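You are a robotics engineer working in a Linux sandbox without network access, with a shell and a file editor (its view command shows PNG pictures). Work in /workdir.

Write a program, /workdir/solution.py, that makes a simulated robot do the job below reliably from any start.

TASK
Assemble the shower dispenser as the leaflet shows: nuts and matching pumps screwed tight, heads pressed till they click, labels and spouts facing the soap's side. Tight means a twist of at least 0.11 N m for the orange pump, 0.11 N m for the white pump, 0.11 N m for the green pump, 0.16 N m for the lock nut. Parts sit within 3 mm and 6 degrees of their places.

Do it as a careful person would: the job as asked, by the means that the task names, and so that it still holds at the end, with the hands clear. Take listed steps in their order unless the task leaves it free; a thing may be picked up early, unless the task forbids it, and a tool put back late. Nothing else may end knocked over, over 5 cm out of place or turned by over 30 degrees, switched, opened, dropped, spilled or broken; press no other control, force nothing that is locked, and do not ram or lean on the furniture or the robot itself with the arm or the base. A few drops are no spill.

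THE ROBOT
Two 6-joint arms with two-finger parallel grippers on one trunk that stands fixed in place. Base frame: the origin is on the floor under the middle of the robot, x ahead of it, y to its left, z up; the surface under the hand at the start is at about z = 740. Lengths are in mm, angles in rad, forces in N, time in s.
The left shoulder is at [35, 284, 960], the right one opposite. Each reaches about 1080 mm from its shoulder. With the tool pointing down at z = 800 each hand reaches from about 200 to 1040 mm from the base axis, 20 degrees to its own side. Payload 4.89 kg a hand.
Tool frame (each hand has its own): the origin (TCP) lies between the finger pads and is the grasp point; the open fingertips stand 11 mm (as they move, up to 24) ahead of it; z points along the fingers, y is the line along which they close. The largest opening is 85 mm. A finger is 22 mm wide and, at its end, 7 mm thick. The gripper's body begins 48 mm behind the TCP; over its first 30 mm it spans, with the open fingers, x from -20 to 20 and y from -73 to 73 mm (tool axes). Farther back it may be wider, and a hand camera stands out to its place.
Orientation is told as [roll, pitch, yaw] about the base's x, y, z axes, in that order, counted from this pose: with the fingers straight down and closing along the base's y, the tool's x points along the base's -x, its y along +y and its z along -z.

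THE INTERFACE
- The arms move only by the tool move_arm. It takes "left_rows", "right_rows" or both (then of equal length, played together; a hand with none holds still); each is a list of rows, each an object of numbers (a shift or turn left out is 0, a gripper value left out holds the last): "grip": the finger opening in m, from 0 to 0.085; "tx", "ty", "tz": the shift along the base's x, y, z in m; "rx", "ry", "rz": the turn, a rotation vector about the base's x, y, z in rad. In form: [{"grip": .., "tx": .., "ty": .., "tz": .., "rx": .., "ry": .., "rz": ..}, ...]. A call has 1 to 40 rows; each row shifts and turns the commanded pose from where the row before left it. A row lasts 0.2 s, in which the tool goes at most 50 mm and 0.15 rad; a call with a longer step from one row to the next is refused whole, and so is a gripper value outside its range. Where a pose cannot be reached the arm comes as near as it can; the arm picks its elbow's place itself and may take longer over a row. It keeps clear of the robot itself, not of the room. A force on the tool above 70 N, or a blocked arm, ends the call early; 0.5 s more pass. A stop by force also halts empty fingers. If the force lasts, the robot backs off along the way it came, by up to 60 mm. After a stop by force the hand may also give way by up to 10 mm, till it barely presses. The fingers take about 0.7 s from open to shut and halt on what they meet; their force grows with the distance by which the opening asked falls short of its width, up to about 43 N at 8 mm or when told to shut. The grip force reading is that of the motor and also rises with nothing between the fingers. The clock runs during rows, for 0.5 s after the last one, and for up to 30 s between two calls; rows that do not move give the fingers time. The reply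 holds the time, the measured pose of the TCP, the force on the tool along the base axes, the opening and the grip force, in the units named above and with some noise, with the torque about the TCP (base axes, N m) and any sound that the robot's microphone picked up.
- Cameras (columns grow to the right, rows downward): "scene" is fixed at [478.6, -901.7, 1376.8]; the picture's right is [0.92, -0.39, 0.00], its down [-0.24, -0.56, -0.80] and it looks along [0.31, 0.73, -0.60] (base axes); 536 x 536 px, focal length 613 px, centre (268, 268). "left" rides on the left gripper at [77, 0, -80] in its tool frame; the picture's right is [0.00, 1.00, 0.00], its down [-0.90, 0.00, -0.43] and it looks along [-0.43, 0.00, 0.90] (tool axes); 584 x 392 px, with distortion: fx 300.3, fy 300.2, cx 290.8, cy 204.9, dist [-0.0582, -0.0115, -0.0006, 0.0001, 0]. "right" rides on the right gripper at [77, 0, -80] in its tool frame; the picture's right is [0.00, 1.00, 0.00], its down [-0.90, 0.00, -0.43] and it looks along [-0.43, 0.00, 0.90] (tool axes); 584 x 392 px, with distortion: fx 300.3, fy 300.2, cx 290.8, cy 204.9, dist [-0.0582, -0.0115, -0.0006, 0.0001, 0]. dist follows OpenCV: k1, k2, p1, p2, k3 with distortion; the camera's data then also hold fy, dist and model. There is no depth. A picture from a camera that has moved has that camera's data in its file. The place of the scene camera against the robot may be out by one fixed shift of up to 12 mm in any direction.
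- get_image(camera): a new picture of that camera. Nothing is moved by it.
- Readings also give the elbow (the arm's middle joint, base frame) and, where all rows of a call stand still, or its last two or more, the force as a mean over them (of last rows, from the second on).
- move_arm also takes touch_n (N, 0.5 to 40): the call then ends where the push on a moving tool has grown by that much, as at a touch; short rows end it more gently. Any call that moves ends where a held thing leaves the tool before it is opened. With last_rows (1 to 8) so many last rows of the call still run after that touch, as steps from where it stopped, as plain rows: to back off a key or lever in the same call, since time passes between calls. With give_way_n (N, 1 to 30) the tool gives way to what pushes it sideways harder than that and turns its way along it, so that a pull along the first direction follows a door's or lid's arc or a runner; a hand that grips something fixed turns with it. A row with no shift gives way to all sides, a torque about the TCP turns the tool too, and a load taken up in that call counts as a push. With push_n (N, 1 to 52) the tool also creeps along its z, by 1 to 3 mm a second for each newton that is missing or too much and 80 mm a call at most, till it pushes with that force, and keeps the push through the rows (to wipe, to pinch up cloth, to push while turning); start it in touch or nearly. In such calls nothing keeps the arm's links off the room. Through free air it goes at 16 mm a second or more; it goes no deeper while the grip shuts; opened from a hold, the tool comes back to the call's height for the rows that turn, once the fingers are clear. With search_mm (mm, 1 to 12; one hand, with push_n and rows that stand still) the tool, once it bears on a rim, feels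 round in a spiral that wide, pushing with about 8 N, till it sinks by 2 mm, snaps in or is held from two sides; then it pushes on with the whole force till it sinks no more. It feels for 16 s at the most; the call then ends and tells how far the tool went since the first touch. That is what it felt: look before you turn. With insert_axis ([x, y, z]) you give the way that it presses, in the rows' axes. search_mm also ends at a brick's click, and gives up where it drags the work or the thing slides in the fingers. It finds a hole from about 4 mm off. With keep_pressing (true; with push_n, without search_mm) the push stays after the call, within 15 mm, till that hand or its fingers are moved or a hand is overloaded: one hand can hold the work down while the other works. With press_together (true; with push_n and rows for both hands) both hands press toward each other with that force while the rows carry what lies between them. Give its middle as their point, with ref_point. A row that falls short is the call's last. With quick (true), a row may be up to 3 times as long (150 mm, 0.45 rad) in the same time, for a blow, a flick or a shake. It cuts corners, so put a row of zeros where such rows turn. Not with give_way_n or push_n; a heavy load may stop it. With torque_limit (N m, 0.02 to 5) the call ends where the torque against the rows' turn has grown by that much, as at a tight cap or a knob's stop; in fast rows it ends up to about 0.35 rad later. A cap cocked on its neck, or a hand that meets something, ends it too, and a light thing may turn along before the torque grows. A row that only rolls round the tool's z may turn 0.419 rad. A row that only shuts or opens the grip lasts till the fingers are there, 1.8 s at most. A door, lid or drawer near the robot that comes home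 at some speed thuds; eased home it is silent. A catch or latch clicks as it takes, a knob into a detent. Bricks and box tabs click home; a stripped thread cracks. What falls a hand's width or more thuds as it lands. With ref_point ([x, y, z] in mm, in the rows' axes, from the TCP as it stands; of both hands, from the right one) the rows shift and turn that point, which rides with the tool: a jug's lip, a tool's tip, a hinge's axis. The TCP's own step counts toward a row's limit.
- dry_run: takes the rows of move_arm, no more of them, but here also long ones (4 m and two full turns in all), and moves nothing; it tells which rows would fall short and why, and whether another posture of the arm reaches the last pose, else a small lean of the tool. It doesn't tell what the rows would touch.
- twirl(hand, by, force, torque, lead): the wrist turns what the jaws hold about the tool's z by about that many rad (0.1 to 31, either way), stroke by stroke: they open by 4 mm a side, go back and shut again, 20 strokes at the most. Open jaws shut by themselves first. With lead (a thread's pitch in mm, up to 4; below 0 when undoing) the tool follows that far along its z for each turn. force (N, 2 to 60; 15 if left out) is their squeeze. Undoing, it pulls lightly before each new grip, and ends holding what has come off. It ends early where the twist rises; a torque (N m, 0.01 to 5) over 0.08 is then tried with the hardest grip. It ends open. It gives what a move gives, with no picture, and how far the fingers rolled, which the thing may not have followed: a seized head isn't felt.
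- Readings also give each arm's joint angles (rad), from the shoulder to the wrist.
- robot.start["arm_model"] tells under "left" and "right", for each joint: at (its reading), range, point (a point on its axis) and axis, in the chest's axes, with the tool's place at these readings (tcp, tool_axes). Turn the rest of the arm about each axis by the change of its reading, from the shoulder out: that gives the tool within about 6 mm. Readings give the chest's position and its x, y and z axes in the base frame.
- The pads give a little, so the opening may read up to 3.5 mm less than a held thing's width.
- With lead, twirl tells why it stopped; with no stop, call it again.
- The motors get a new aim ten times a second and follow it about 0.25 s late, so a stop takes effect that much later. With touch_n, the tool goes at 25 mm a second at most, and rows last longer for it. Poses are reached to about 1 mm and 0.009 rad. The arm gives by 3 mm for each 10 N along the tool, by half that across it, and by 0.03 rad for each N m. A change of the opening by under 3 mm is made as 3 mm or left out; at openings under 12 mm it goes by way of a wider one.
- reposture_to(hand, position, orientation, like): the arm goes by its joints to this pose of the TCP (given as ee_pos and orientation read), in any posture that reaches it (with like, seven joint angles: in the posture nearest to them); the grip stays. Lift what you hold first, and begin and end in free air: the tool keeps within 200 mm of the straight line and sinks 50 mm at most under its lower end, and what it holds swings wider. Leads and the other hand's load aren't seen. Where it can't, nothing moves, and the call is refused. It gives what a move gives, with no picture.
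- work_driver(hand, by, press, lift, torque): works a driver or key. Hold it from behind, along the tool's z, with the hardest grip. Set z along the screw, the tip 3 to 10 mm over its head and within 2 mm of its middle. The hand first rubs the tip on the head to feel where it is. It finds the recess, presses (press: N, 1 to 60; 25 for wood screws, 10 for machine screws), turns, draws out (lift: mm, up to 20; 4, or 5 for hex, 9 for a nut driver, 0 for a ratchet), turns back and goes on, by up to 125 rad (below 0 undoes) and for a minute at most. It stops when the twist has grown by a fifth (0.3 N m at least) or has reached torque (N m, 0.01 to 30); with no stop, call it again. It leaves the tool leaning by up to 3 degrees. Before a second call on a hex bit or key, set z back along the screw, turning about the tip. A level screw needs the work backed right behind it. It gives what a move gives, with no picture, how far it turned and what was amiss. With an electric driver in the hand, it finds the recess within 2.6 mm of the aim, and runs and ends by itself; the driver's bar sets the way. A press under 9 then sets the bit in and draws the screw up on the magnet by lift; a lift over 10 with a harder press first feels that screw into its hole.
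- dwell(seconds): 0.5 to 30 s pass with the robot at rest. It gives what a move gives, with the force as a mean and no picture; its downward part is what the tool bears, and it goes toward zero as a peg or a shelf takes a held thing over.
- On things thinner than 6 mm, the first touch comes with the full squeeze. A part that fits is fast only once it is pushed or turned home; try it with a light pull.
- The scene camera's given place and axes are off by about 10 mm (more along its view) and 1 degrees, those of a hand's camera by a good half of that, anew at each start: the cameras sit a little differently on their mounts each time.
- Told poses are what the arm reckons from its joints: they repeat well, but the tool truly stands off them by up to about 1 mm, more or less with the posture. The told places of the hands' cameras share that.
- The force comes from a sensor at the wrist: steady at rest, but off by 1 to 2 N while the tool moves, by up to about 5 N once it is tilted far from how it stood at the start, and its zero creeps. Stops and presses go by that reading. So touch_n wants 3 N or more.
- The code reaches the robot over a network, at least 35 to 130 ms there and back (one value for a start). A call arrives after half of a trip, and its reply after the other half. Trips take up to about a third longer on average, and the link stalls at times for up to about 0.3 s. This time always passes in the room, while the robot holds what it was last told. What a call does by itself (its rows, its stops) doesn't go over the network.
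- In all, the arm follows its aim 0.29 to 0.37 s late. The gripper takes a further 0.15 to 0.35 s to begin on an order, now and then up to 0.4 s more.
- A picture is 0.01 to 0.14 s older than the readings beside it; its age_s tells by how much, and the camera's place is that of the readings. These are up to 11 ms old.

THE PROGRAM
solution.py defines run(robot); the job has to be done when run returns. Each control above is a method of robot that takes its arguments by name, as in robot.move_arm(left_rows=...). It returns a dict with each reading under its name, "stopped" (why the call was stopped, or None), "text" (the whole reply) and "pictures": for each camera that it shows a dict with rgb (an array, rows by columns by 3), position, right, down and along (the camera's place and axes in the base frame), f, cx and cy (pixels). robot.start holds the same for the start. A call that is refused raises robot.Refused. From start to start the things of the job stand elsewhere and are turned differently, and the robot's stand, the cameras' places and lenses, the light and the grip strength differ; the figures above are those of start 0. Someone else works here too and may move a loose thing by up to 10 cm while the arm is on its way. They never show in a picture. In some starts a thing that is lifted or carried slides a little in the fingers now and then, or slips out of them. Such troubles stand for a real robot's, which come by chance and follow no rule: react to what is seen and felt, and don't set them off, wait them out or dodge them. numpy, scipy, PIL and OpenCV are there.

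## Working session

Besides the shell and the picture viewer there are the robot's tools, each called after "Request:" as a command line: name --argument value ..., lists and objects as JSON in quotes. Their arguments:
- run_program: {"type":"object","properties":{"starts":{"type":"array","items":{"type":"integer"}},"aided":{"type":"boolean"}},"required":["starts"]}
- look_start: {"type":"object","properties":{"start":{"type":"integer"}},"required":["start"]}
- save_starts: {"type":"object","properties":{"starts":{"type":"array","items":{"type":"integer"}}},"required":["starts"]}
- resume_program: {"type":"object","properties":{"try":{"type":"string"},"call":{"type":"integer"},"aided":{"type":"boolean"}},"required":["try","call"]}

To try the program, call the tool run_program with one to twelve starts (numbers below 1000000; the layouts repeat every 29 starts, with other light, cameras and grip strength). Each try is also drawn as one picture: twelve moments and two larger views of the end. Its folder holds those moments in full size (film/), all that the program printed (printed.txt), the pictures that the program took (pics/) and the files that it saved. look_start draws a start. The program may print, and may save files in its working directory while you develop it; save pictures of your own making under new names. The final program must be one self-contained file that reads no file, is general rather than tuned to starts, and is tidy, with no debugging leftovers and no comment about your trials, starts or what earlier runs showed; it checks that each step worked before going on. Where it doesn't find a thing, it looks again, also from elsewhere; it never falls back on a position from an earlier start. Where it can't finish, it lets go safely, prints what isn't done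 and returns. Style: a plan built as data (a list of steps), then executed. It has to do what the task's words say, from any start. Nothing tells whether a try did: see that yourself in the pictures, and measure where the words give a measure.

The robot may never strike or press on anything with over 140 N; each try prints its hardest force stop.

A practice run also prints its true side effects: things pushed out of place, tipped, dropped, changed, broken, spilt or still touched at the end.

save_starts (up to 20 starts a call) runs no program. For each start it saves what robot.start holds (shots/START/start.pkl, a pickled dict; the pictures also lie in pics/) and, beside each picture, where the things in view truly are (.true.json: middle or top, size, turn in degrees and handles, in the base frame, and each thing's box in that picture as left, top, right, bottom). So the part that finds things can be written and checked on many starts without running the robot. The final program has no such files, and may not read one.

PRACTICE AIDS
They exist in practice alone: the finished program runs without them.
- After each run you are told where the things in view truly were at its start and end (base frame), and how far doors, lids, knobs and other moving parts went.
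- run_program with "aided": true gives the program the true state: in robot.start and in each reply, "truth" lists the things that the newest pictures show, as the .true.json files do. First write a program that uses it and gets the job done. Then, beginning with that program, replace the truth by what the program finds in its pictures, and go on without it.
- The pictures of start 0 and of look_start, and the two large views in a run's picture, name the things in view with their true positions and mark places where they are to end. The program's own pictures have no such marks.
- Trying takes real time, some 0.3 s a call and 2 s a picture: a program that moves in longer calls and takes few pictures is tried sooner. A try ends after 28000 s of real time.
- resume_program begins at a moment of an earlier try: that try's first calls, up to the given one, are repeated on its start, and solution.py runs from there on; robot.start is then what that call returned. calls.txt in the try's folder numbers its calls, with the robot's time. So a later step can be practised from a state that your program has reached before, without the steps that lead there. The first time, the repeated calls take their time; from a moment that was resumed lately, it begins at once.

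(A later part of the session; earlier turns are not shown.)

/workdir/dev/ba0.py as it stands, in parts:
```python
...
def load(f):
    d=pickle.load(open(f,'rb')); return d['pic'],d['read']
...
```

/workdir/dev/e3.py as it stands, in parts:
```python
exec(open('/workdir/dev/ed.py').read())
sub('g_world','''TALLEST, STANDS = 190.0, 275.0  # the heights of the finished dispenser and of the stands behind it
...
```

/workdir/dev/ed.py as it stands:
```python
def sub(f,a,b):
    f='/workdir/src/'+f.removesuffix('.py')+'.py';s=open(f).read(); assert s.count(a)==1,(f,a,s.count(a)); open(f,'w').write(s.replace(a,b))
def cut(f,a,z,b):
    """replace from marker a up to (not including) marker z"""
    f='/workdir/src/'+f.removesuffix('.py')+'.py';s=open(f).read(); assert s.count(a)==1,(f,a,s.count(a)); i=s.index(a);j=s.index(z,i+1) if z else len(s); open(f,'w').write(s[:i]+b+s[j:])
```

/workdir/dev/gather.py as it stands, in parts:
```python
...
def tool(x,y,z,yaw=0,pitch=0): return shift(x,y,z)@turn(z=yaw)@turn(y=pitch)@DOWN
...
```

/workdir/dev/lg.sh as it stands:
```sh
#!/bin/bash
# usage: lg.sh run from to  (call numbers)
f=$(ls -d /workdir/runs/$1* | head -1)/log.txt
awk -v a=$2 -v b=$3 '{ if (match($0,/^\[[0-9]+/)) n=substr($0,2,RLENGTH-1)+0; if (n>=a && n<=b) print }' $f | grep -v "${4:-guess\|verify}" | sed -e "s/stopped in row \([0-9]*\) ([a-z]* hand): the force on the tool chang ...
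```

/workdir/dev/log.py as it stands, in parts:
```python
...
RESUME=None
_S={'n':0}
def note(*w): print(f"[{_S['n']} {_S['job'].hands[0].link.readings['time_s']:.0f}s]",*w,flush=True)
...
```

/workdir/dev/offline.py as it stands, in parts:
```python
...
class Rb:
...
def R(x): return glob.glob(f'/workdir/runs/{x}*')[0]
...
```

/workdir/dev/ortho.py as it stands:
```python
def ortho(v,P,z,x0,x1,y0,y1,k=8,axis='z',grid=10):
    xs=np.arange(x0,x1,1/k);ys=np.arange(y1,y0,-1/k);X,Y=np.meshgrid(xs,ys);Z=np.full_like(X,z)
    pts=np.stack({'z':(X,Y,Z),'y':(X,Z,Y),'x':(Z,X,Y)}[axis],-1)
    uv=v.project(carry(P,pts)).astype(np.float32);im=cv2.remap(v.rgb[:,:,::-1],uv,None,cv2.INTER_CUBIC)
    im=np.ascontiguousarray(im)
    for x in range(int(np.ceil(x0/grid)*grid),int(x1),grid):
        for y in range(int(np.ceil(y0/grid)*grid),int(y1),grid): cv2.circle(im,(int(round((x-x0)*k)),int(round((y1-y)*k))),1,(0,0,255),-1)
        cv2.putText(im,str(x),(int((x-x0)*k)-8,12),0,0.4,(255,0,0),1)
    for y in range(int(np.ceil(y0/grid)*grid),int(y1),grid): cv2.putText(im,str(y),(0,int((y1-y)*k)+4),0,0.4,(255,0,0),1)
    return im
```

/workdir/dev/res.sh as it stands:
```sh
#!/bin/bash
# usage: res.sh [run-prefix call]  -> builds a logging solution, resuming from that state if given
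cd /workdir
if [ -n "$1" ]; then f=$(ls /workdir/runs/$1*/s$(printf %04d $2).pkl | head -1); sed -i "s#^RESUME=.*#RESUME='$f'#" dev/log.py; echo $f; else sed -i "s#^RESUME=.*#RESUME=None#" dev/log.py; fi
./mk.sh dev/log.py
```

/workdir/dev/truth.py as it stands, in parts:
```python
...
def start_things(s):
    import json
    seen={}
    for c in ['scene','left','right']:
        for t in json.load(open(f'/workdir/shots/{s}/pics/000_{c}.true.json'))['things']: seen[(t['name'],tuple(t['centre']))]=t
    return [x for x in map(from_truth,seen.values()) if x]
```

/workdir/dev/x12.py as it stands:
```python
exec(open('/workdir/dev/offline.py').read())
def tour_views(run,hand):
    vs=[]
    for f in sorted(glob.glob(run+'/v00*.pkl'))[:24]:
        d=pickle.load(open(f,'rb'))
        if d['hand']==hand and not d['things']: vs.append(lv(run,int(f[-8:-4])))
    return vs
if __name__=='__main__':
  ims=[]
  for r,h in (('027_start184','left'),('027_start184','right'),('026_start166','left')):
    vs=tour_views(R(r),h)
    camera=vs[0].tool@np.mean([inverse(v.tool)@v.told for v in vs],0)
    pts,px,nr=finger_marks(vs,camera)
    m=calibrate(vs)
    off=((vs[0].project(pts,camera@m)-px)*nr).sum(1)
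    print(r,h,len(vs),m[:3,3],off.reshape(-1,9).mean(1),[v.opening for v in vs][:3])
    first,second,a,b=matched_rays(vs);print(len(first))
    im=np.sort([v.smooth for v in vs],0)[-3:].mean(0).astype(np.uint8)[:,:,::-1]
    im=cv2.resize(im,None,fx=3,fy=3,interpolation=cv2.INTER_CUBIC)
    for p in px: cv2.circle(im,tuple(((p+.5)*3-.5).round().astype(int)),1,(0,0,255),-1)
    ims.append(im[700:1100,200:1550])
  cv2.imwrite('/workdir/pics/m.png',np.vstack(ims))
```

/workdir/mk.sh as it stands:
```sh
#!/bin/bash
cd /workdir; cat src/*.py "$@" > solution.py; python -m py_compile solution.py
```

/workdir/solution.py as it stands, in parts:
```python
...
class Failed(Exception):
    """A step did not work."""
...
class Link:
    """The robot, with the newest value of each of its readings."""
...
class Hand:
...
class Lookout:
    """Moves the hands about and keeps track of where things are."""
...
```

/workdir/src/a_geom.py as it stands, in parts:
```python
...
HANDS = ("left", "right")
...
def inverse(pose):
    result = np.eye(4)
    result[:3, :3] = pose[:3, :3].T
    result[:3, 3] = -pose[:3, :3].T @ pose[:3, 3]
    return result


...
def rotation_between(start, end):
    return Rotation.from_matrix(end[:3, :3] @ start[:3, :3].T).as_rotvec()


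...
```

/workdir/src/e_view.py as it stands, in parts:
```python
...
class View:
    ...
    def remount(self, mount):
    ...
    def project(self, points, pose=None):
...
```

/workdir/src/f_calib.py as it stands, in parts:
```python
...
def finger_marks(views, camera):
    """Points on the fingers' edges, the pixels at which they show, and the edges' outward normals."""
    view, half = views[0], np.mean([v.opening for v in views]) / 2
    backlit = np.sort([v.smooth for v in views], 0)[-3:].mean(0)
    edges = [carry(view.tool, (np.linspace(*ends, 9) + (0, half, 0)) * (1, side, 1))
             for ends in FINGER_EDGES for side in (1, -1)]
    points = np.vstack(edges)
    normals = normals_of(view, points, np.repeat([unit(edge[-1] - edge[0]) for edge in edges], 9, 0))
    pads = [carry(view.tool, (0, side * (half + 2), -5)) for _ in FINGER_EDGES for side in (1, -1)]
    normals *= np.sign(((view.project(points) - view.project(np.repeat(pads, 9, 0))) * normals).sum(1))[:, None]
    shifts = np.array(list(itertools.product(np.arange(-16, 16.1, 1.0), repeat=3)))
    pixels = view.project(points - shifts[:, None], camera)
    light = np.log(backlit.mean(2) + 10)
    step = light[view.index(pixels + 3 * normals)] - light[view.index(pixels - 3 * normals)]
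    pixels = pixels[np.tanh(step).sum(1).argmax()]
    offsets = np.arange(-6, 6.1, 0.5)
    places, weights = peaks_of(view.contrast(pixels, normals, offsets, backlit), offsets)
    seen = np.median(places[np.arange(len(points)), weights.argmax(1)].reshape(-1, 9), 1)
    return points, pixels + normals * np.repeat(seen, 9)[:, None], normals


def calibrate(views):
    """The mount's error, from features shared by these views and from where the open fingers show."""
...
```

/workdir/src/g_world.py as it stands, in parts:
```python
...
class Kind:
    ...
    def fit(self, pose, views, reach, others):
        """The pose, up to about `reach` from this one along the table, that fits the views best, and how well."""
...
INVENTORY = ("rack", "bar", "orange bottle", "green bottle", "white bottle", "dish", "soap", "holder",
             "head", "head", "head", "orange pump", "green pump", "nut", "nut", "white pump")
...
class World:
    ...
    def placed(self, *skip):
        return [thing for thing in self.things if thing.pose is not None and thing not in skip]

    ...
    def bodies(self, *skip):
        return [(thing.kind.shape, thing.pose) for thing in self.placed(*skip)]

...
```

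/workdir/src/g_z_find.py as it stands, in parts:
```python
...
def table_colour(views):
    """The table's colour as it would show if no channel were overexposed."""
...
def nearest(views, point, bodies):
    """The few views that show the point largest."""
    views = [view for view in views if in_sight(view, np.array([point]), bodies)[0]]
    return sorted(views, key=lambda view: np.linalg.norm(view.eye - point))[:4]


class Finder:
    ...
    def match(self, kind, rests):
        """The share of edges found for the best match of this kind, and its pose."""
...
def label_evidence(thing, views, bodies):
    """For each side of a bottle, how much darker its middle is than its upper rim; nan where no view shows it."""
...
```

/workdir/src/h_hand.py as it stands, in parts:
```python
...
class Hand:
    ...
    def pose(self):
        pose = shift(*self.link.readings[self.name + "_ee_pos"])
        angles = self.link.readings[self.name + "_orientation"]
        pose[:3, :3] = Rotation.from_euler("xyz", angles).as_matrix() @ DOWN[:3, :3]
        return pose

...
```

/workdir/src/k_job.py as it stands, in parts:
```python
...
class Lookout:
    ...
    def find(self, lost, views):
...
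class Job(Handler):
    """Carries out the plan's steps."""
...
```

```bash
cd /workdir; export OMP_NUM_THREADS=1 OPENBLAS_NUM_THREADS=1
cat > dev/x13.py <<'E'
exec(open('/workdir/dev/x12.py').read().replace("__name__=='__main__'","False"))
out={}
for r in sorted(glob.glob('/workdir/runs/02[5-7]_*')):
  for h in HANDS:
    vs=tour_views(r,h)
    if len(vs)<5: print(r,h,len(vs));continue
    camera=vs[0].tool@np.mean([inverse(v.tool)@v.told for v in vs],0)
    pts,px,nr=finger_marks(vs,camera)
    m=calibrate(vs)
    off=((vs[0].project(pts,camera@m)-px)*nr).sum(1)
    print(r[-12:],h,len(vs),m[:3,3],np.degrees(rotation_between(np.eye(4),m)),off.reshape(-1,9).mean(1),flush=True)
E
time python dev/x13.py
```

```text
025_start118 left 12 [-0.47  0.24 -0.98] [-0.06 -0.22 -0.19] [-0.05 -0.08  0.01  0.22  0.11 -0.03]
025_start118 right 12 [ 5.28 -2.88  1.51] [ 0.19  0.74 -0.08] [-0.16 -0.04  0.13  0.15 -0.11 -0.17]
025_start123 left 12 [ 7.83  4.64 16.58] [ 0.01 -0.25  0.24] [-0.59  0.43  0.23  0.   -0.25 -0.  ]
025_start123 right 12 [-4.67 -4.88  9.69] [ 0.03  0.69 -0.21] [-0.06 -0.1   0.12  0.12 -0.09 -0.15]
025_start130 left 12 [2.3  3.26 4.5 ] [ 0.35 -0.1  -0.08] [ 0.07 -0.26  0.1   0.19 -0.02 -0.06]
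025_start130 right 12 [-0.61 -2.94 -2.29] [ 0.54 -0.05  0.64] [-0.17  0.02  0.09  0.14 -0.03 -0.1 ]
025_start133 left 12 [-0.08  0.81  5.54] [ 0.37  0.39 -0.43] [ 0.19 -0.26 -0.04  0.13  0.1  -0.1 ]
025_start133 right 12 [ 0.89  1.32 -1.18] [0.04 0.89 0.15] [-0.21  0.01  0.19  0.11 -0.14 -0.15]
026_start145 left 12 [ 2.99 -0.53  4.89] [ 0.24 -0.08 -0.12] [ 0.3  -0.33 -0.02  0.07  0.09  0.04]
026_start145 right 12 [-1.58 -3.71 12.21] [-0.4   0.03 -0.31] [-0.11 -0.08  0.18  0.11 -0.19 -0.12]
026_start146 left 12 [4.29 7.88 1.04] [ 0.89 -0.38  0.08] [-0.3   0.2   0.1   0.09 -0.    0.06]
026_start146 right 12 [-1.07  1.4  -6.26] [-0.3  -0.1   0.19] [-0.11 -0.1   0.19  0.14 -0.17 -0.13]
026_start148 left 12 [-2.35 -6.38 -3.3 ] [ 0.68  0.21 -0.25] [ 0.54 -0.66  0.23 -0.01 -0.19 -0.03]
026_start148 right 12 [ 2.02 -1.29  4.48] [ 0.48  0.2  -0.29] [-0.11 -0.05  0.07  0.17 -0.06 -0.14]
026_start149 left 12 [-1.82  1.45  1.34] [ 0.25 -0.17  0.52] [-0.41  0.15  0.12  0.23 -0.13 -0.18]
026_start149 right 12 [ 2.75 -2.89 -0.21] [ 0.02 -0.18  0.11] [-0.27  0.05  0.19  0.13 -0.19 -0.11]
026_start150 left 12 [ 0.04 -1.47 10.57] [ 0.19 -0.41 -0.18] [-0.1  -0.05  0.01  0.22 -0.05 -0.19]
026_start150 right 12 [  4.47  -4.42 -11.3 ] [-0.4  -0.29  0.11] [-0.06 -0.13  0.17  0.11 -0.2  -0.13]
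026_start151 left 12 [ 1.09 -0.47 -0.51] [ 0.08 -0.44  0.22] [-0.02 -0.1   0.01  0.18  0.03 -0.09]
026_start151 right 12 [-1.17 -4.57  4.36] [0.38 0.05 0.23] [-0.08 -0.18  0.17  0.21 -0.17 -0.23]
026_start152 left 12 [-0.26 -2.45  1.68] [ 0.13 -0.12 -0.42] [-0.01 -0.03  0.04  0.04 -0.03 -0.03]
026_start152 right 12 [ 0.92 -2.89 11.09] [-0.76 -0.01  0.12] [-0.05 -0.06  0.03  0.15 -0.03 -0.15]
026_start158 left 12 [ 0.44  0.23 -8.37] [-0.36 -0.12 -0.21] [ 0.08 -0.06 -0.12  0.1   0.16  0.  ]
026_start158 right 12 [2.75 2.53 9.9 ] [-0.17 -0.11 -0.26] [-0.02 -0.09  0.03  0.11 -0.04 -0.11]
026_start162 left 12 [-4.19  0.95  0.27] [-0.69  0.02  0.54] [ 0.04 -0.05 -0.04  0.08  0.08 -0.08]
026_start162 right 12 [-2.3   1.03 -5.2 ] [ 0.38  0.76 -0.4 ] [-0.15  0.    0.18  0.04 -0.14 -0.06]
026_start163 left 12 [2.9  0.5  2.85] [ 0.77  0.28 -0.21] [ 0.04 -0.25  0.15  0.14 -0.09 -0.14]
026_start163 right 12 [ 4.23  3.45 -2.31] [ 0.21 -0.23  0.37] [-0.12 -0.12  0.21  0.16 -0.23 -0.16]
026_start166 left 12 [-7.44 -3.16 11.14] [-0.32  0.13 -0.45] [-0.05 -0.16  0.07  0.23 -0.1  -0.21]
026_start166 right 12 [ 2.55 -1.51  1.64] [-0.02  0.09  0.25] [-0.18  0.07  0.14  0.04 -0.12 -0.05]
026_start168 left 12 [ 1.18  1.18 -2.05] [ 0.22 -0.23 -0.04] [ 0.03 -0.03  0.09 -0.08 -0.06  0.11]
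026_start168 right 12 [-2.24 -2.8  -9.42] [-0.13 -0.22 -0.22] [-0.02 -0.13  0.05  0.18 -0.05 -0.15]
027_start175 left 12 [ 8.03 -4.59  0.17] [ 0.92 -0.28  0.11] [-0.14 -0.24  0.22  0.38 -0.11 -0.26]
027_start175 right 12 [-3.42  1.9  -9.27] [0.53 0.09 0.19] [-0.15  0.03  0.19  0.   -0.15 -0.01]
027_start182 left 12 [-0.86  2.47  2.53] [-0.1  -0.4   0.17] [ 0.05 -0.13  0.04  0.09 -0.01 -0.01]
027_start182 right 12 [ 0.85 -2.07  8.43] [ 0.49  0.4  -0.14] [-0.17  0.06  0.1   0.07 -0.07 -0.06]
027_start183 left 12 [-5.62  1.6  -0.13] [-0.13 -0.25 -0.21] [-0.39  0.09  0.18  0.31 -0.08 -0.14]
027_start183 right 12 [0.54 2.5  4.04] [0.2  0.12 0.73] [-0.41  0.2   0.26  0.04 -0.23 -0.06]
027_start184 left 12 [-1.37 -4.7  15.29] [ 0.06  0.34 -0.47] [-0.81  1.73  0.99 -2.32 -0.73  2.26]
027_start184 right 12 [-2.12  4.18  2.51] [ 0.37  0.14 -0.06] [ 0.   -0.13  0.12  0.07 -0.1  -0.06]
027_start185 left 12 [-6.67  4.91  0.5 ] [-0.74 -0.06  0.39] [ 0.21 -0.25  0.03  0.08  0.11  0.13]
027_start185 right 12 [-3.75  5.78 10.81] [-0.39 -0.57 -0.57] [ 0.32 -0.29  0.01 -0.07 -0.02  0.07]
027_start186 left 12 [5.02 1.22 2.71] [ 0.28 -1.37  0.07] [ 0.08 -0.24  0.03  0.2   0.05 -0.01]
027_start186 right 12 [-1.51  2.12 -4.19] [-0.08  0.71  0.41] [-0.2   0.07  0.2  -0.02 -0.15 -0.03]
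027_start189 left 12 [3.44 0.37 6.79] [-0.29  0.17 -0.04] [ 0.03 -0.22  0.18  0.13 -0.06 -0.02]
027_start189 right 12 [ 2.61 -3.68  5.6 ] [-0.27  0.53  0.48] [-0.23  0.05  0.15  0.11 -0.14 -0.16]
027_start190 left 12 [-0.04  3.05 -2.75] [ 0.59  0.52 -0.64] [ 0.14 -0.34  0.17  0.15 -0.02  0.  ]
027_start190 right 12 [ 1.08 -0.55  4.07] [-0.17  0.07 -0.03] [-0.25  0.1   0.09  0.16 -0.12 -0.15]
027_start193 left 12 [-3.38 -1.92 -0.41] [-0.38 -0.48 -0.3 ] [-0.09 -0.06  0.04  0.19 -0.04 -0.07]
027_start193 right 12 [-1.01  1.14  3.43] [ 0.03  0.11 -0.33] [ 0.01  0.01  0.11 -0.09 -0.04  0.17]
027_start194 left 12 [ 7.47  2.29 -1.77] [-0.14  0.19 -0.41] [ 0.03 -0.18  0.12  0.14 -0.07 -0.05]
027_start194 right 12 [ 2.08  0.64 -6.99] [ 0.03  0.21 -0.27] [-0.23  0.1   0.06  0.13 -0.08 -0.11]
027_start196 left 12 [0.59 8.51 0.85] [-0.61  0.27  0.43] [ 0.12 -0.15  0.    0.03  0.01 -0.01]
027_start196 right 12 [ 4.77 -2.02 -3.11] [-0.02  0.04  0.17] [-0.06 -0.1   0.16  0.09 -0.15 -0.1 ]
027_start198 left 12 [-8.03  6.23  0.19] [ 0.5  -0.28 -0.41] [ 0.07 -0.15  0.    0.14  0.07 -0.01]
027_start198 right 12 [2.92 4.58 4.92] [-0.01 -0.41 -0.02] [-0.17 -0.03  0.14  0.13 -0.17 -0.12]
real	2m1.478s
user	2m38.480s
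sys	0m10.499s
```

```bash
cd /workdir; export OMP_NUM_THREADS=1 OPENBLAS_NUM_THREADS=1
cat > dev/e4.py <<'E'
exec(open('/workdir/dev/ed.py').read())
sub('f_calib',"""    shifts = np.array(list(itertools.product(np.arange(-16, 16.1, 1.0), repeat=3)))
""","""    shifts = np.array(list(itertools.product(range(-16, 17), range(-16, 17), range(-30, 31, 2)))) @ camera[:3, :3].T
""")
E
python dev/e4.py; time python dev/x13.py | awk '{print}' | python -c "
import sys,re,numpy as np
for l in sys.stdin:
    a=re.findall(r'\[([^\]]*)\]',l)
    off=np.array(a[2].split(),float)
    if abs(off).max()>0.45 or '184' in l: print(l,end='')
"
```

```text
025_start123 left 12 [ 7.95  4.51 16.62] [-0.   -0.28  0.34] [-0.73  0.79  0.19 -0.26 -0.19  0.26]
026_start148 left 12 [-2.36 -6.39 -3.31] [ 0.68  0.21 -0.25] [ 0.56 -0.68  0.23 -0.02 -0.2  -0.03]
027_start184 left 12 [ 0.88 -2.12 21.79] [ 0.35  0.41 -0.74] [ 1.1  -1.03 -0.19  0.07  0.21 -0.08]
027_start184 right 12 [-2.13  4.16  2.48] [ 0.37  0.15 -0.07] [ 0.   -0.15  0.13  0.09 -0.11 -0.08]
real	1m59.237s
user	2m36.400s
sys	0m10.264s
```

```bash
cd /workdir; grep -h "label " runs/02[5-7]_*/log.txt | sed 's/^\[[0-9]* [0-9]*s\] //' | awk '{print}' | python3 -c "
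import sys,re,numpy as np
for l in sys.stdin:
    a=np.array(re.findall(r'\[([^\]]*)\]',l)[0].split(),float)
    s=np.sort(a[~np.isnan(a)])[::-1]
    if len(s)<2 or s[0]<0.9 or s[1]>0.35: print(l,end='')
"; grep -c "label " runs/02[5-7]_*/log.txt | wc -l; grep "label " runs/027_start184/log.txt
```

```text
label orange bottle [  nan  0.05  0.1  -0.01]
label green bottle [0.83 0.03 0.29 0.09]
label [1.1 nan nan nan]
label green bottle [0.8  0.02 0.04 0.05]
label [ nan  nan  nan 0.17]
label green bottle [0.84 0.02 0.04  nan]
label green bottle [0.83  nan 0.04 0.14]
label green bottle [ 0.73  0.04 -0.02   nan]
label green bottle [0.79 0.03 0.16 0.06]
label green bottle [-0.01   nan  0.05  0.08]
label white bottle [0.03 0.04 0.04  nan]
label green bottle [ nan 0.02 0.82 0.02]
label green bottle [0.81 0.03 0.05  nan]
label white bottle [  nan   nan -0.07 -0.06]
label white bottle [ nan  nan  nan 0.05]
label green bottle [0.89 0.04 0.05 0.16]
label green bottle [0.84 0.06 0.09 0.19]
label orange bottle [0.03  nan 0.01 0.14]
label green bottle [ 0.14 -0.04  0.05  0.04]
label green bottle [0.05 0.5   nan 0.39]
label white bottle [-0.01  0.12  0.04   nan]
label green bottle [0.02 0.82 0.04 0.03]
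label orange bottle [  nan   nan  0.01 -0.02]
28
[50 94s] label orange bottle [0.03  nan 0.01 0.14]
[50 94s] label green bottle [ 0.14 -0.04  0.05  0.04]
[50 94s] label white bottle [1.41  nan 0.1  0.07]
[109 255s] label green bottle [0.05 0.5   nan 0.39]
[231 545s] label green bottle [0.02  nan  nan 1.35]
```

```bash
cd /workdir; export OMP_NUM_THREADS=1 OPENBLAS_NUM_THREADS=1
cat > dev/x14.py <<'E'
exec(open('/workdir/dev/x12.py').read().replace("__name__=='__main__'","False"))
r=R(sys.argv[1]);V=[]
for h in HANDS:
    vs=tour_views(r,h);m=calibrate(vs)
    for v in vs: v.remount(m);v.hand=h
    w=table_colour(vs)
    for v in vs: v.wood=w
    V+=vs
J=Job(Rb());W=J.world
J.find(list(W.things),V)
for t in W.placed():
    if t.kind.name in INVENTORY:
        o=W.bodies(t);res=[]
        for h in HANDS:
            vs=nearest([v for v in V if v.hand==h],t.middle,o)
            if len(vs)>1:
                p,s=t.kind.fit(t.pose,vs,3,o);res.append((p[:2,3].round(1),round(s,2)))
        print(t.kind.name,t.pose[:2,3].round(1),res, label_evidence(t,V,o) if t.kind.labelled else '')
pickle.dump([(t.kind.name,t.pose) for t in W.things],open('/tmp/w.pkl','wb'))
ims=[]
for t in W.things:
  if t.kind.labelled and t.kind.name.split()[0] in sys.argv[2:]:
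    for v in sorted(V,key=lambda v:np.linalg.norm(v.eye-t.middle))[:12]:
        c=v.project(t.middle)
        if (c<0).any() or (c>v.size).any(): continue
        im=cv2.getRectSubPix(v.rgb,(130,130),tuple(map(float,c)))[::-1,::-1,::-1]
        im=cv2.resize(im,None,fx=2,fy=2);e=label_evidence(t,[v],W.bodies(t))
        cv2.putText(im,' '.join(f'{x:.1f}' for x in e),(5,20),0,0.5,(0,0,255),1);ims.append(im)
while len(ims)%6: ims.append(ims[0]*0)
cv2.imwrite('/workdir/pics/m.png',np.vstack([np.hstack(ims[i:i+6]) for i in range(0,len(ims),6)]))
E
time python dev/x14.py 027_start184 green orange
```

```text
rack [795.5 -15.8] [(array([795.5, -15.8]), 0.85), (array([794.3, -15.6]), 0.82)] 
bar [650.5 218.4] [(array([650.5, 218.4]), 0.96)] 
orange bottle [ 900.9 -198.5] [(array([ 902.9, -199.8]), 0.91), (array([ 900.9, -198.7]), 0.87)] [0.03  nan 0.01 0.17]
green bottle [ 823.3 -226.7] [(array([ 824.8, -228.1]), 0.9), (array([ 823.3, -226.7]), 0.91)] [0.14 0.99 0.05 0.04]
white bottle [ 901.6 -297.5] [(array([ 903.8, -299.6]), 0.97), (array([ 901.6, -297.5]), 0.86)] [1.41  nan 0.1  0.07]
dish [911.8 243.1] [(array([911.8, 243.1]), 0.76), (array([909.3, 242. ]), 0.76)] 
soap [815.5 197.6] [(array([815.5, 197.6]), 0.94)] 
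holder [ 667.5 -285.2] [(array([ 668.4, -286.2]), 0.75), (array([ 667.4, -285.2]), 0.63)] 
head [934.2  36.7] [(array([934.1,  36.7]), 0.95), (array([931.9,  36.6]), 0.94)] 
head [815.  311.9] [(array([814.9, 311.9]), 0.94)] 
head [900.3 -32.5] [(array([900.5, -32.6]), 0.98), (array([898.7, -32.4]), 0.94)] 
orange pump [ 607.6 -177.8] [(array([ 608.7, -177.8]), 0.9), (array([ 607.4, -177.9]), 0.86)] 
green pump [ 763.5 -436.2] [(array([ 763.5, -436.2]), 0.9)] 
nut [646.8 -72.9] [(array([647.4, -73.1]), 0.98), (array([645.8, -73. ]), 1.0)] 
nut [ 943.9 -102.7] [(array([ 944.3, -102.9]), 0.99), (array([ 942.3, -102.4]), 1.0)] 
white pump [619.2   2.7] [(array([619.3,   2.9]), 0.93), (array([617.9,   2.6]), 0.83)] 
real	0m30.128s
user	0m30.665s
sys	0m0.791s
```

View /workdir/pics/m.png

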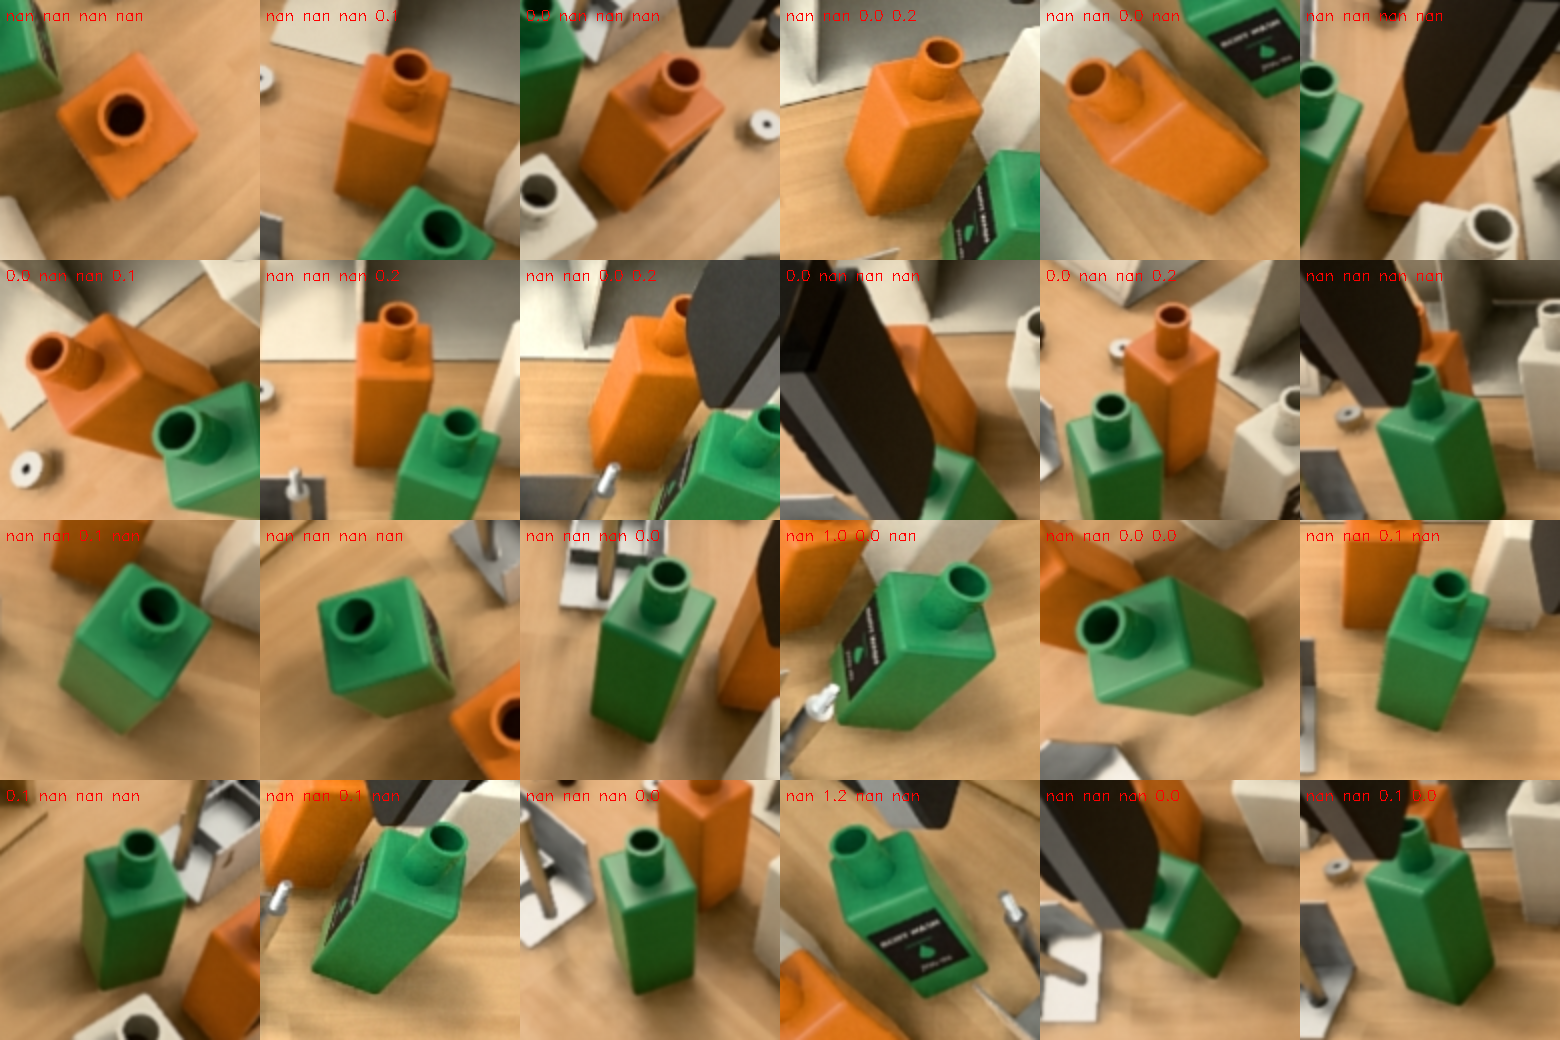

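Request:
save_starts --starts '[184]'

```text
shots/184: start.pkl, pics/000_scene.true.json, pics/000_right.true.json, pics/000_left.true.json
```

```bash
cd /workdir; cat dev/truth.py; cat dev/common.py; ls shots/184 shots/184/pics
```

```text
TNAMES={'shower rack':'rack','shampoo bottle':'orange bottle','conditioner bottle':'white bottle','body wash bottle':'green bottle','lock bar':'bar','bar rest':'bar rest','lock nut':'nut','orange pump':'orange pump','white pump':'white pump','green pump':'green pump','pump head':'head','teal soap dish':'dish','pink soap':'soap','pump holder':'holder'}
def from_truth(t,flip=True):
    if t['name'] not in TNAMES: return None
    k=KINDS[TNAMES[t['name']]];P=shift(t['centre'][0],t['centre'][1],TABLE)@turn(z=np.radians(t['yaw']))
    if k.name=='rack': P=P@shift(y=32)
    if k.name=='head': P=P@shift(y=9)
    if 'pump' in k.name: P=P@turn(z=np.pi*flip)@shift(x=23)
    return Thing(k,P@k.rests[0])
def start_things(s):
    import json
    seen={}
    for c in ['scene','left','right']:
        for t in json.load(open(f'/workdir/shots/{s}/pics/000_{c}.true.json'))['things']: seen[(t['name'],tuple(t['centre']))]=t
    return [x for x in map(from_truth,seen.values()) if x]
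import pickle,glob,sys,time,os
def src(*names):
    return ''.join(open(f).read() for n in names for f in sorted(glob.glob(f'/workdir/src/{n}_*.py')))
def toolpose(r,h):
    P=np.eye(4);P[:3,:3]=Rotation.from_euler('xyz',r[h+'_orientation']).as_matrix()@DOWN[:3,:3];P[:3,3]=r[h+'_ee_pos'];return P
def mountof(x): return shift(*x[:3])@turn(*np.array(x[3:6])/1000)
def overlay(view,items,k=3,pad=25,crop=True):
    im=cv2.resize(view.rgb[:,:,::-1],None,fx=k,fy=k,interpolation=cv2.INTER_CUBIC);allp=[]
    for shape,pose in items:
        p,d=trace(view,shape,pose,2.5);s=in_sight(view,p,items);uv=view.project(p[s]);allp.append(uv)
        for u in (uv+0.5)*k-0.5: cv2.circle(im,tuple((u*8).round().astype(int)),6,(255,0,255),-1,cv2.LINE_AA,3)
    uv=np.vstack(allp)
    if crop and len(uv):
        a=np.maximum(uv.min(0)-pad/2,0).astype(int)*k;b=(uv.max(0)+pad/2).astype(int)*k
        im=im[a[1]:b[1],a[0]:b[0]]
    return im[::-1,::-1]
def sheet(ims,W=1900,out='/workdir/pics/m.png'):
    rows=[];cur=[];w=0
    for im in ims:
        if w+im.shape[1]>W and cur: rows.append(cur);cur=[];w=0
        cur.append(im[:,:W]);w+=im.shape[1]
    rows.append(cur);R=[]
    for r in rows:
        H=max(i.shape[0] for i in r);a=np.hstack([cv2.copyMakeBorder(np.ascontiguousarray(i),0,H-i.shape[0],0,0,0) for i in r]);R.append(cv2.copyMakeBorder(a,0,0,0,W-a.shape[1],0))
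    cv2.imwrite(out,np.vstack(R))
shots/184:
pics
start.pkl

shots/184/pics:
000_left.json
000_left.png
000_left.true.json
000_right.json
000_right.png
000_right.true.json
000_scene.json
000_scene.png
000_scene.true.json
```

```bash
cd /workdir; export OMP_NUM_THREADS=1 OPENBLAS_NUM_THREADS=1
cat > dev/x15.py <<'E'
exec(open('/workdir/dev/offline.py').read())
for t in start_things(184): print(t.kind.name,t.pose[:2,3].round(1))
E
python dev/x15.py
```

```text
rack [795. -15.]
orange bottle [ 902. -198.]
white bottle [ 903. -298.]
green bottle [ 824. -227.]
bar [650. 219.]
dish [911. 244.]
soap [815. 198.]
orange pump [ 608.3 -177.5]
head [815.  312.7]
white pump [618.2   3.2]
head [900.4 -31.2]
green pump [ 764.  -434.8]
head [933.9  37.8]
nut [ 944. -102.]
nut [647. -72.]
holder [ 668. -285.]
```

```bash
cd /workdir; grep "label .*nan.*nan" runs/02[5-7]_*/log.txt | grep -v " 1\.[0-9]" ; for r in 175 183 189 196; do echo == $r; grep -n "Mishap\|Giving\|left the tool\|heard\|SLID" runs/027_start$r/log.txt | head -12 | cut -c1-260; done
```

```text
runs/025_start118/log.txt:[72 184s] label [1.37 0.12  nan  nan]
runs/025_start118/log.txt:[90 223s] label [1.45 0.08  nan  nan]
runs/025_start118/log.txt:[108 261s] label [1.05 0.18  nan  nan]
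runs/025_start123/log.txt:[71 175s] label [1.1 nan nan nan]
runs/025_start123/log.txt:[91 218s] label [1.21  nan  nan 0.3 ]
runs/025_start123/log.txt:[109 258s] label [1.1   nan  nan 0.33]
runs/025_start130/log.txt:[69 174s] label [1.64 0.12  nan  nan]
runs/025_start130/log.txt:[88 217s] label [1.65 0.11  nan  nan]
runs/025_start130/log.txt:[107 260s] label [1.4  0.14  nan  nan]
runs/025_start133/log.txt:[70 180s] label [1.25 0.14  nan  nan]
runs/025_start133/log.txt:[90 228s] label [1.46  nan  nan 0.25]
runs/025_start133/log.txt:[110 276s] label [ nan  nan  nan 0.17]
runs/027_start175/log.txt:[261 610s] label white bottle [  nan   nan -0.07 -0.06]
runs/027_start175/log.txt:[711 1649s] label white bottle [ nan  nan  nan 0.05]
runs/027_start189/log.txt:[368 850s] label orange bottle [  nan   nan  0.01 -0.02]
== 175
51:[64 160s]   seen orange bottle [ 0.23 -0.46  3.37] [ 0.  0. -0.] 0.91 apart 1.81 SLID
52:[66 167s]   seen orange bottle [-0.12 -0.35  3.64] [-0.  0. -0.] 0.93 apart 1.74 SLID
73:[105 244s] feel stopped in row 9 (right hand): the held thing left the tool; [ 0.39  0.08 54.5 ] [-0.1 -0.6  0. ]
81:Mishap: the white bottle does not go in
143:Mishap: no white bottle or no rack is in sight
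182:Mishap: there is no room for the hand
243:Mishap: no white bottle or no rack is in sight
301:Mishap: no white bottle or no rack is in sight
355:Mishap: no white bottle or no rack is in sight
429:Mishap: no white bottle or no rack is in sight
458:Mishap: there is no room for the hand
459:Giving up (too many mishaps). Not done: lay the white bottle at x = 0 mm of the rack; lay the green bottle at x = 72 mm of the rack; lay the bar at x = 0 mm of the rack; draw the white bottle at x = 0 mm of the rack; screw the nut at x = -126 mm of the rac
== 183
99:Mishap: the bar does not go in
120:[194 444s] move_arm {} -> [807.0, -3.6, 940.4] [-0.002, 0.005, 1.564] 29.2 {'stopped': 'stopped in row 7 (right hand): the held thing left the tool; the commanded pose is now the measured one'}
121:Mishap: stopped in row 7 (right hand): the held thing left the tool; the commanded pose is now the measured one
195:Mishap: there is no room for the hand
306:Mishap: no bar or no rack is in sight
416:Mishap: no bar or no rack is in sight
442:Mishap: there is no room for the hand
517:Mishap: there is no room for the hand
592:Mishap: there is no room for the hand
593:Giving up (too many mishaps). Not done: lay the bar at x = 0 mm of the rack; draw the white bottle at x = 0 mm of the rack; screw the nut at x = -126 mm of the rack; screw the nut at x = 126 mm of the rack; screw the orange pump at x = -72 mm of the rack; 
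== 189
74:[65 169s]   seen orange bottle [ 0.07 -1.23  2.64] [ 0. -0. -0.] 0.89 apart 1.36 SLID
75:[66 172s] move_arm {} -> [714.0, -183.0, 896.8] [-0.002, 0.002, -0.815] 37.3 {'stopped': 'stopped in row 10 (left hand): the held thing left the tool; the commanded pose is now the measured one'}
76:Mishap: stopped in row 10 (left hand): the held thing left the tool; the commanded pose is now the measured one
161:Mishap: no orange bottle or no rack is in sight
250:Mishap: no orange bottle or no rack is in sight
340:Mishap: there is no room for the hand
430:Mishap: no orange bottle or no rack is in sight
519:Mishap: no orange bottle or no rack is in sight
608:Mishap: no orange bottle or no rack is in sight
695:Mishap: no orange bottle or no rack is in sight
696:Giving up (too many mishaps). Not done: lay the orange bottle at x = -72 mm of the rack; lay the white bottle at x = 0 mm of the rack; lay the green bottle at x = 72 mm of the rack; lay the bar at x = 0 mm of the rack; draw the white bottle at x = 0 mm of 
== 196
95:[117 281s] move_arm {} -> [781.7, 102.9, 935.6] [0.0, -0.007, 1.572] 30.0 {'heard': 'thud', 'stopped': 'stopped in row 13 (right hand): the held thing left the tool; the commanded pose is now the measured one'}
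96:Mishap: stopped in row 13 (right hand): the held thing left the tool; the commanded pose is now the measured one
255:Mishap: no bar or no rack is in sight
413:Mishap: no bar or no rack is in sight
571:Mishap: no bar or no rack is in sight
729:Mishap: no bar or no rack is in sight
887:Mishap: no bar or no rack is in sight
1045:Mishap: no bar or no rack is in sight
1203:Mishap: no bar or no rack is in sight
1204:Giving up (too many mishaps). Not done: lay the bar at x = 0 mm of the rack; draw the white bottle at x = 0 mm of the rack; screw the nut at x = -126 mm of the rack; screw the nut at x = 126 mm of the rack; screw the orange pump at x = -72 mm of the rack;
```

```bash
cd /workdir; for d in runs/02[5-7]_*; do python3 - $d <<'E'
import sys,re
n=0;ev=[];
for l in open(sys.argv[1]+'/log.txt'):
    m=re.match(r'\[(\d+) (\d+)s\] (.*)',l)
    if not m: continue
    t=m[3]
    if t.startswith('take'): n+=1;name=' '.join(t.split(' tilts')[0].split()[1:-1]);fl=False
    if 'SLID' in t and not fl: ev.append(f"{n}:{name}@{m[2]}:slid{re.findall(r'\[([^]]*)\]',t)[0].split()[2]}");fl=True
    if 'left the tool' in t: ev.append(f"{n}:{name}@{m[2]}:OUT")
if ev: print(sys.argv[1][5:],n,ev)
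E
done
```

```text
025_start123 26 ['6:nut@348:OUT']
026_start148 18 ['17:soap@1578:slid2.06']
026_start150 19 ['18:soap@1759:slid1.']
026_start158 22 ['3:green bottle@264:slid1.37', '4:green bottle@389:slid3.22', '13:green pump@1338:slid-3.1']
026_start163 18 ['1:orange bottle@154:slid0.74']
026_start166 20 ['1:orange bottle@154:slid2.22']
027_start175 3 ['1:orange bottle@160:slid3.37', '3:white bottle@244:OUT']
027_start183 5 ['5:bar@444:OUT']
027_start184 30 ['8:nut@1159:slid-0.87', '9:nut@1190:slid-0.08', '10:nut@1222:slid-0.97', '11:nut@1253:slid0.06', '14:orange pump@1697:slid-1.23', '18:head@2225:slid-0.95', '19:head@2252:slid-0.06', '20:head@2280:slid5.34', '21:head@2308:slid-1.03', '23:head@2930:slid0.37', '24:head@2962:slid-0.13', '25:head@2992:slid-0.28', '26:head@3022:slid-0.98', '27:head@3163:slid-0.07']
027_start189 1 ['1:orange bottle@169:slid2.64', '1:orange bottle@172:OUT']
027_start190 21 ['17:dish@1433:slid0.32', '18:dish@1465:slid2.68', '19:dish@1503:slid-0.58', '20:dish@1536:slid0.19']
027_start194 19 ['17:soap@1533:slid-2.27', '18:soap@1568:slid-1.25']
027_start196 4 ['4:bar@281:OUT']
```

```bash
cd /workdir; cat > dev/drop.py <<'E'

# practice only: lets a carried thing fall at a random moment
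_D={'rows':0,'done':bool(RESUME),'rng':np.random.default_rng()}
_D['lift']=int(_D['rng'].choice(DROP_LIFTS));_D['at']=int(_D['rng'].integers(4,44));_D['loads']=[]
_rows=Hand.rows
def rows(self,rows,**o):
    if self.load and not _D['done'] and 'tx' in rows[0]:
        if self.load not in _D['loads']: _D['loads'].append(self.load)
        if len(_D['loads'])>=_D['lift']:
            k=_D['at']-_D['rows'];_D['rows']+=len(rows)
            if k<len(rows):
                _D['done']=True;k=max(k,0);rows=rows[:k+3];rows[k]={**rows[k],'grip':(self.load.grasp.width+6)/1000}
                _rows(self,rows,**o);self.aim=self.pose;note('DROP',self.load.thing.kind.name,self.pose[:3,3],_D['lift'],_D['at'])
                print('Done: dropped',self.load.thing.kind.name,self.pose[:3,3].round())
                _rows(self,[{'tz':0.0}]*3);self.link.readings[self.name+'_gripper_width']=self.load.grasp.width-8
                raise Failed('the held thing left the tool')
    return _rows(self,rows,**o)
Hand.rows=rows
_call2=Link.call
def call(self,control,**a):
    r=_call2(self,control,**a)
    if control=='get_image' and r.get('truth'): pickle.dump(r['truth'],open(f"t{_S['n']:04d}.pkl",'wb'))
    return r
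Link.call=call
class Stop(Exception): pass
if STOP_AFTER_TOUR:
    _tour=Lookout.tour
    def tour(self):
        if _D['done']:
            W=self.world
            pickle.dump(dict(things=[(t.kind.name,t.pose,t.seat) for t in W.things],mounts=[h.mount for h in self.hands],wall=W.wall,side=W.side,table=W.table,tours=self.tours,n=_S['n'],done=_S['done']-1,model=self.hands[0].link.readings['arm_model']),open(f"s{_S['n']:04d}.pkl",'wb'))
        v=_tour(self)
        if _D['done']: raise Stop
        return v
    Lookout.tour=tour
_run2=run
def run(robot):
    try: _run2(robot)
    except Stop: pass
E
cat > dev/mkdrop.sh <<'E'
#!/bin/bash
# usage: mkdrop.sh "lifts" stop_after_tour
cd /workdir; echo "DROP_LIFTS=[$1];STOP_AFTER_TOUR=$2" > /tmp/dropcfg.py
./mk.sh dev/log.py /tmp/dropcfg.py dev/drop.py
E
chmod +x dev/mkdrop.sh; dev/res.sh; cp solution.py dev/last_good.py; dev/mkdrop.sh 1,2,3,4,4 True; dev/lg.sh 027_start182 50 140 | grep "take\|lowered" | head -8; ls runs/027_start182 | head; grep -c . runs/027_start182/calls.txt; sed -n 50,72p runs/027_start182/calls.txt | cut -c1-150
```

```text
[50 99s] take orange bottle right tilts 0.0 0.0 width 47.4 to [808. -31. 746.]
[66 170s] lowered [-0.14 -0.36 0. ]
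[71 180s] take white bottle right tilts 0.0 0.0 width 47.4 to [ 807. -103. 746.]
[84 212s] lowered [ 0.08 -0.02 0.1 ]
[89 221s] take green bottle right tilts 0.0 0.0 width 47.4 to [ 805. -175. 746.]
[102 252s] lowered [ 0.01 -0.51 0. ]
[107 261s] take bar right tilts 0.0 0.0 width 39.6 to [ 807. -103. 846.]
[122 290s] lowered [-0.35 0.2 -0.4 ]
calls.txt
film
film.png
log.txt
pics
printed.txt
s0050.pkl
s0071.pkl
s0089.pkl
s0107.pkl
429
50 99.4 s get_image
51 135.4 s move_arm
52 140.9 s move_arm
53 141.1 s get_image
54 143.9 s move_arm
55 144.1 s get_image
56 145.7 s move_arm
57 147.9 s move_arm
58 149.6 s move_arm
59 149.8 s get_image
60 151.4 s move_arm
61 158.6 s move_arm
62 158.8 s get_image
63 162.6 s move_arm
64 162.7 s get_image
65 164.4 s move_arm
66 170.5 s move_arm
67 172.3 s move_arm
68 174.5 s move_arm
69 174.7 s get_image
70 179.6 s move_arm
71 179.7 s get_image
72 186.1 s move_arm
```

```bash
cd /workdir; sed -i 's/integers(4,44)/integers(4,62)/' dev/drop.py; dev/mkdrop.sh 1,2,3,4,4 True
```

```text
(no output)
```

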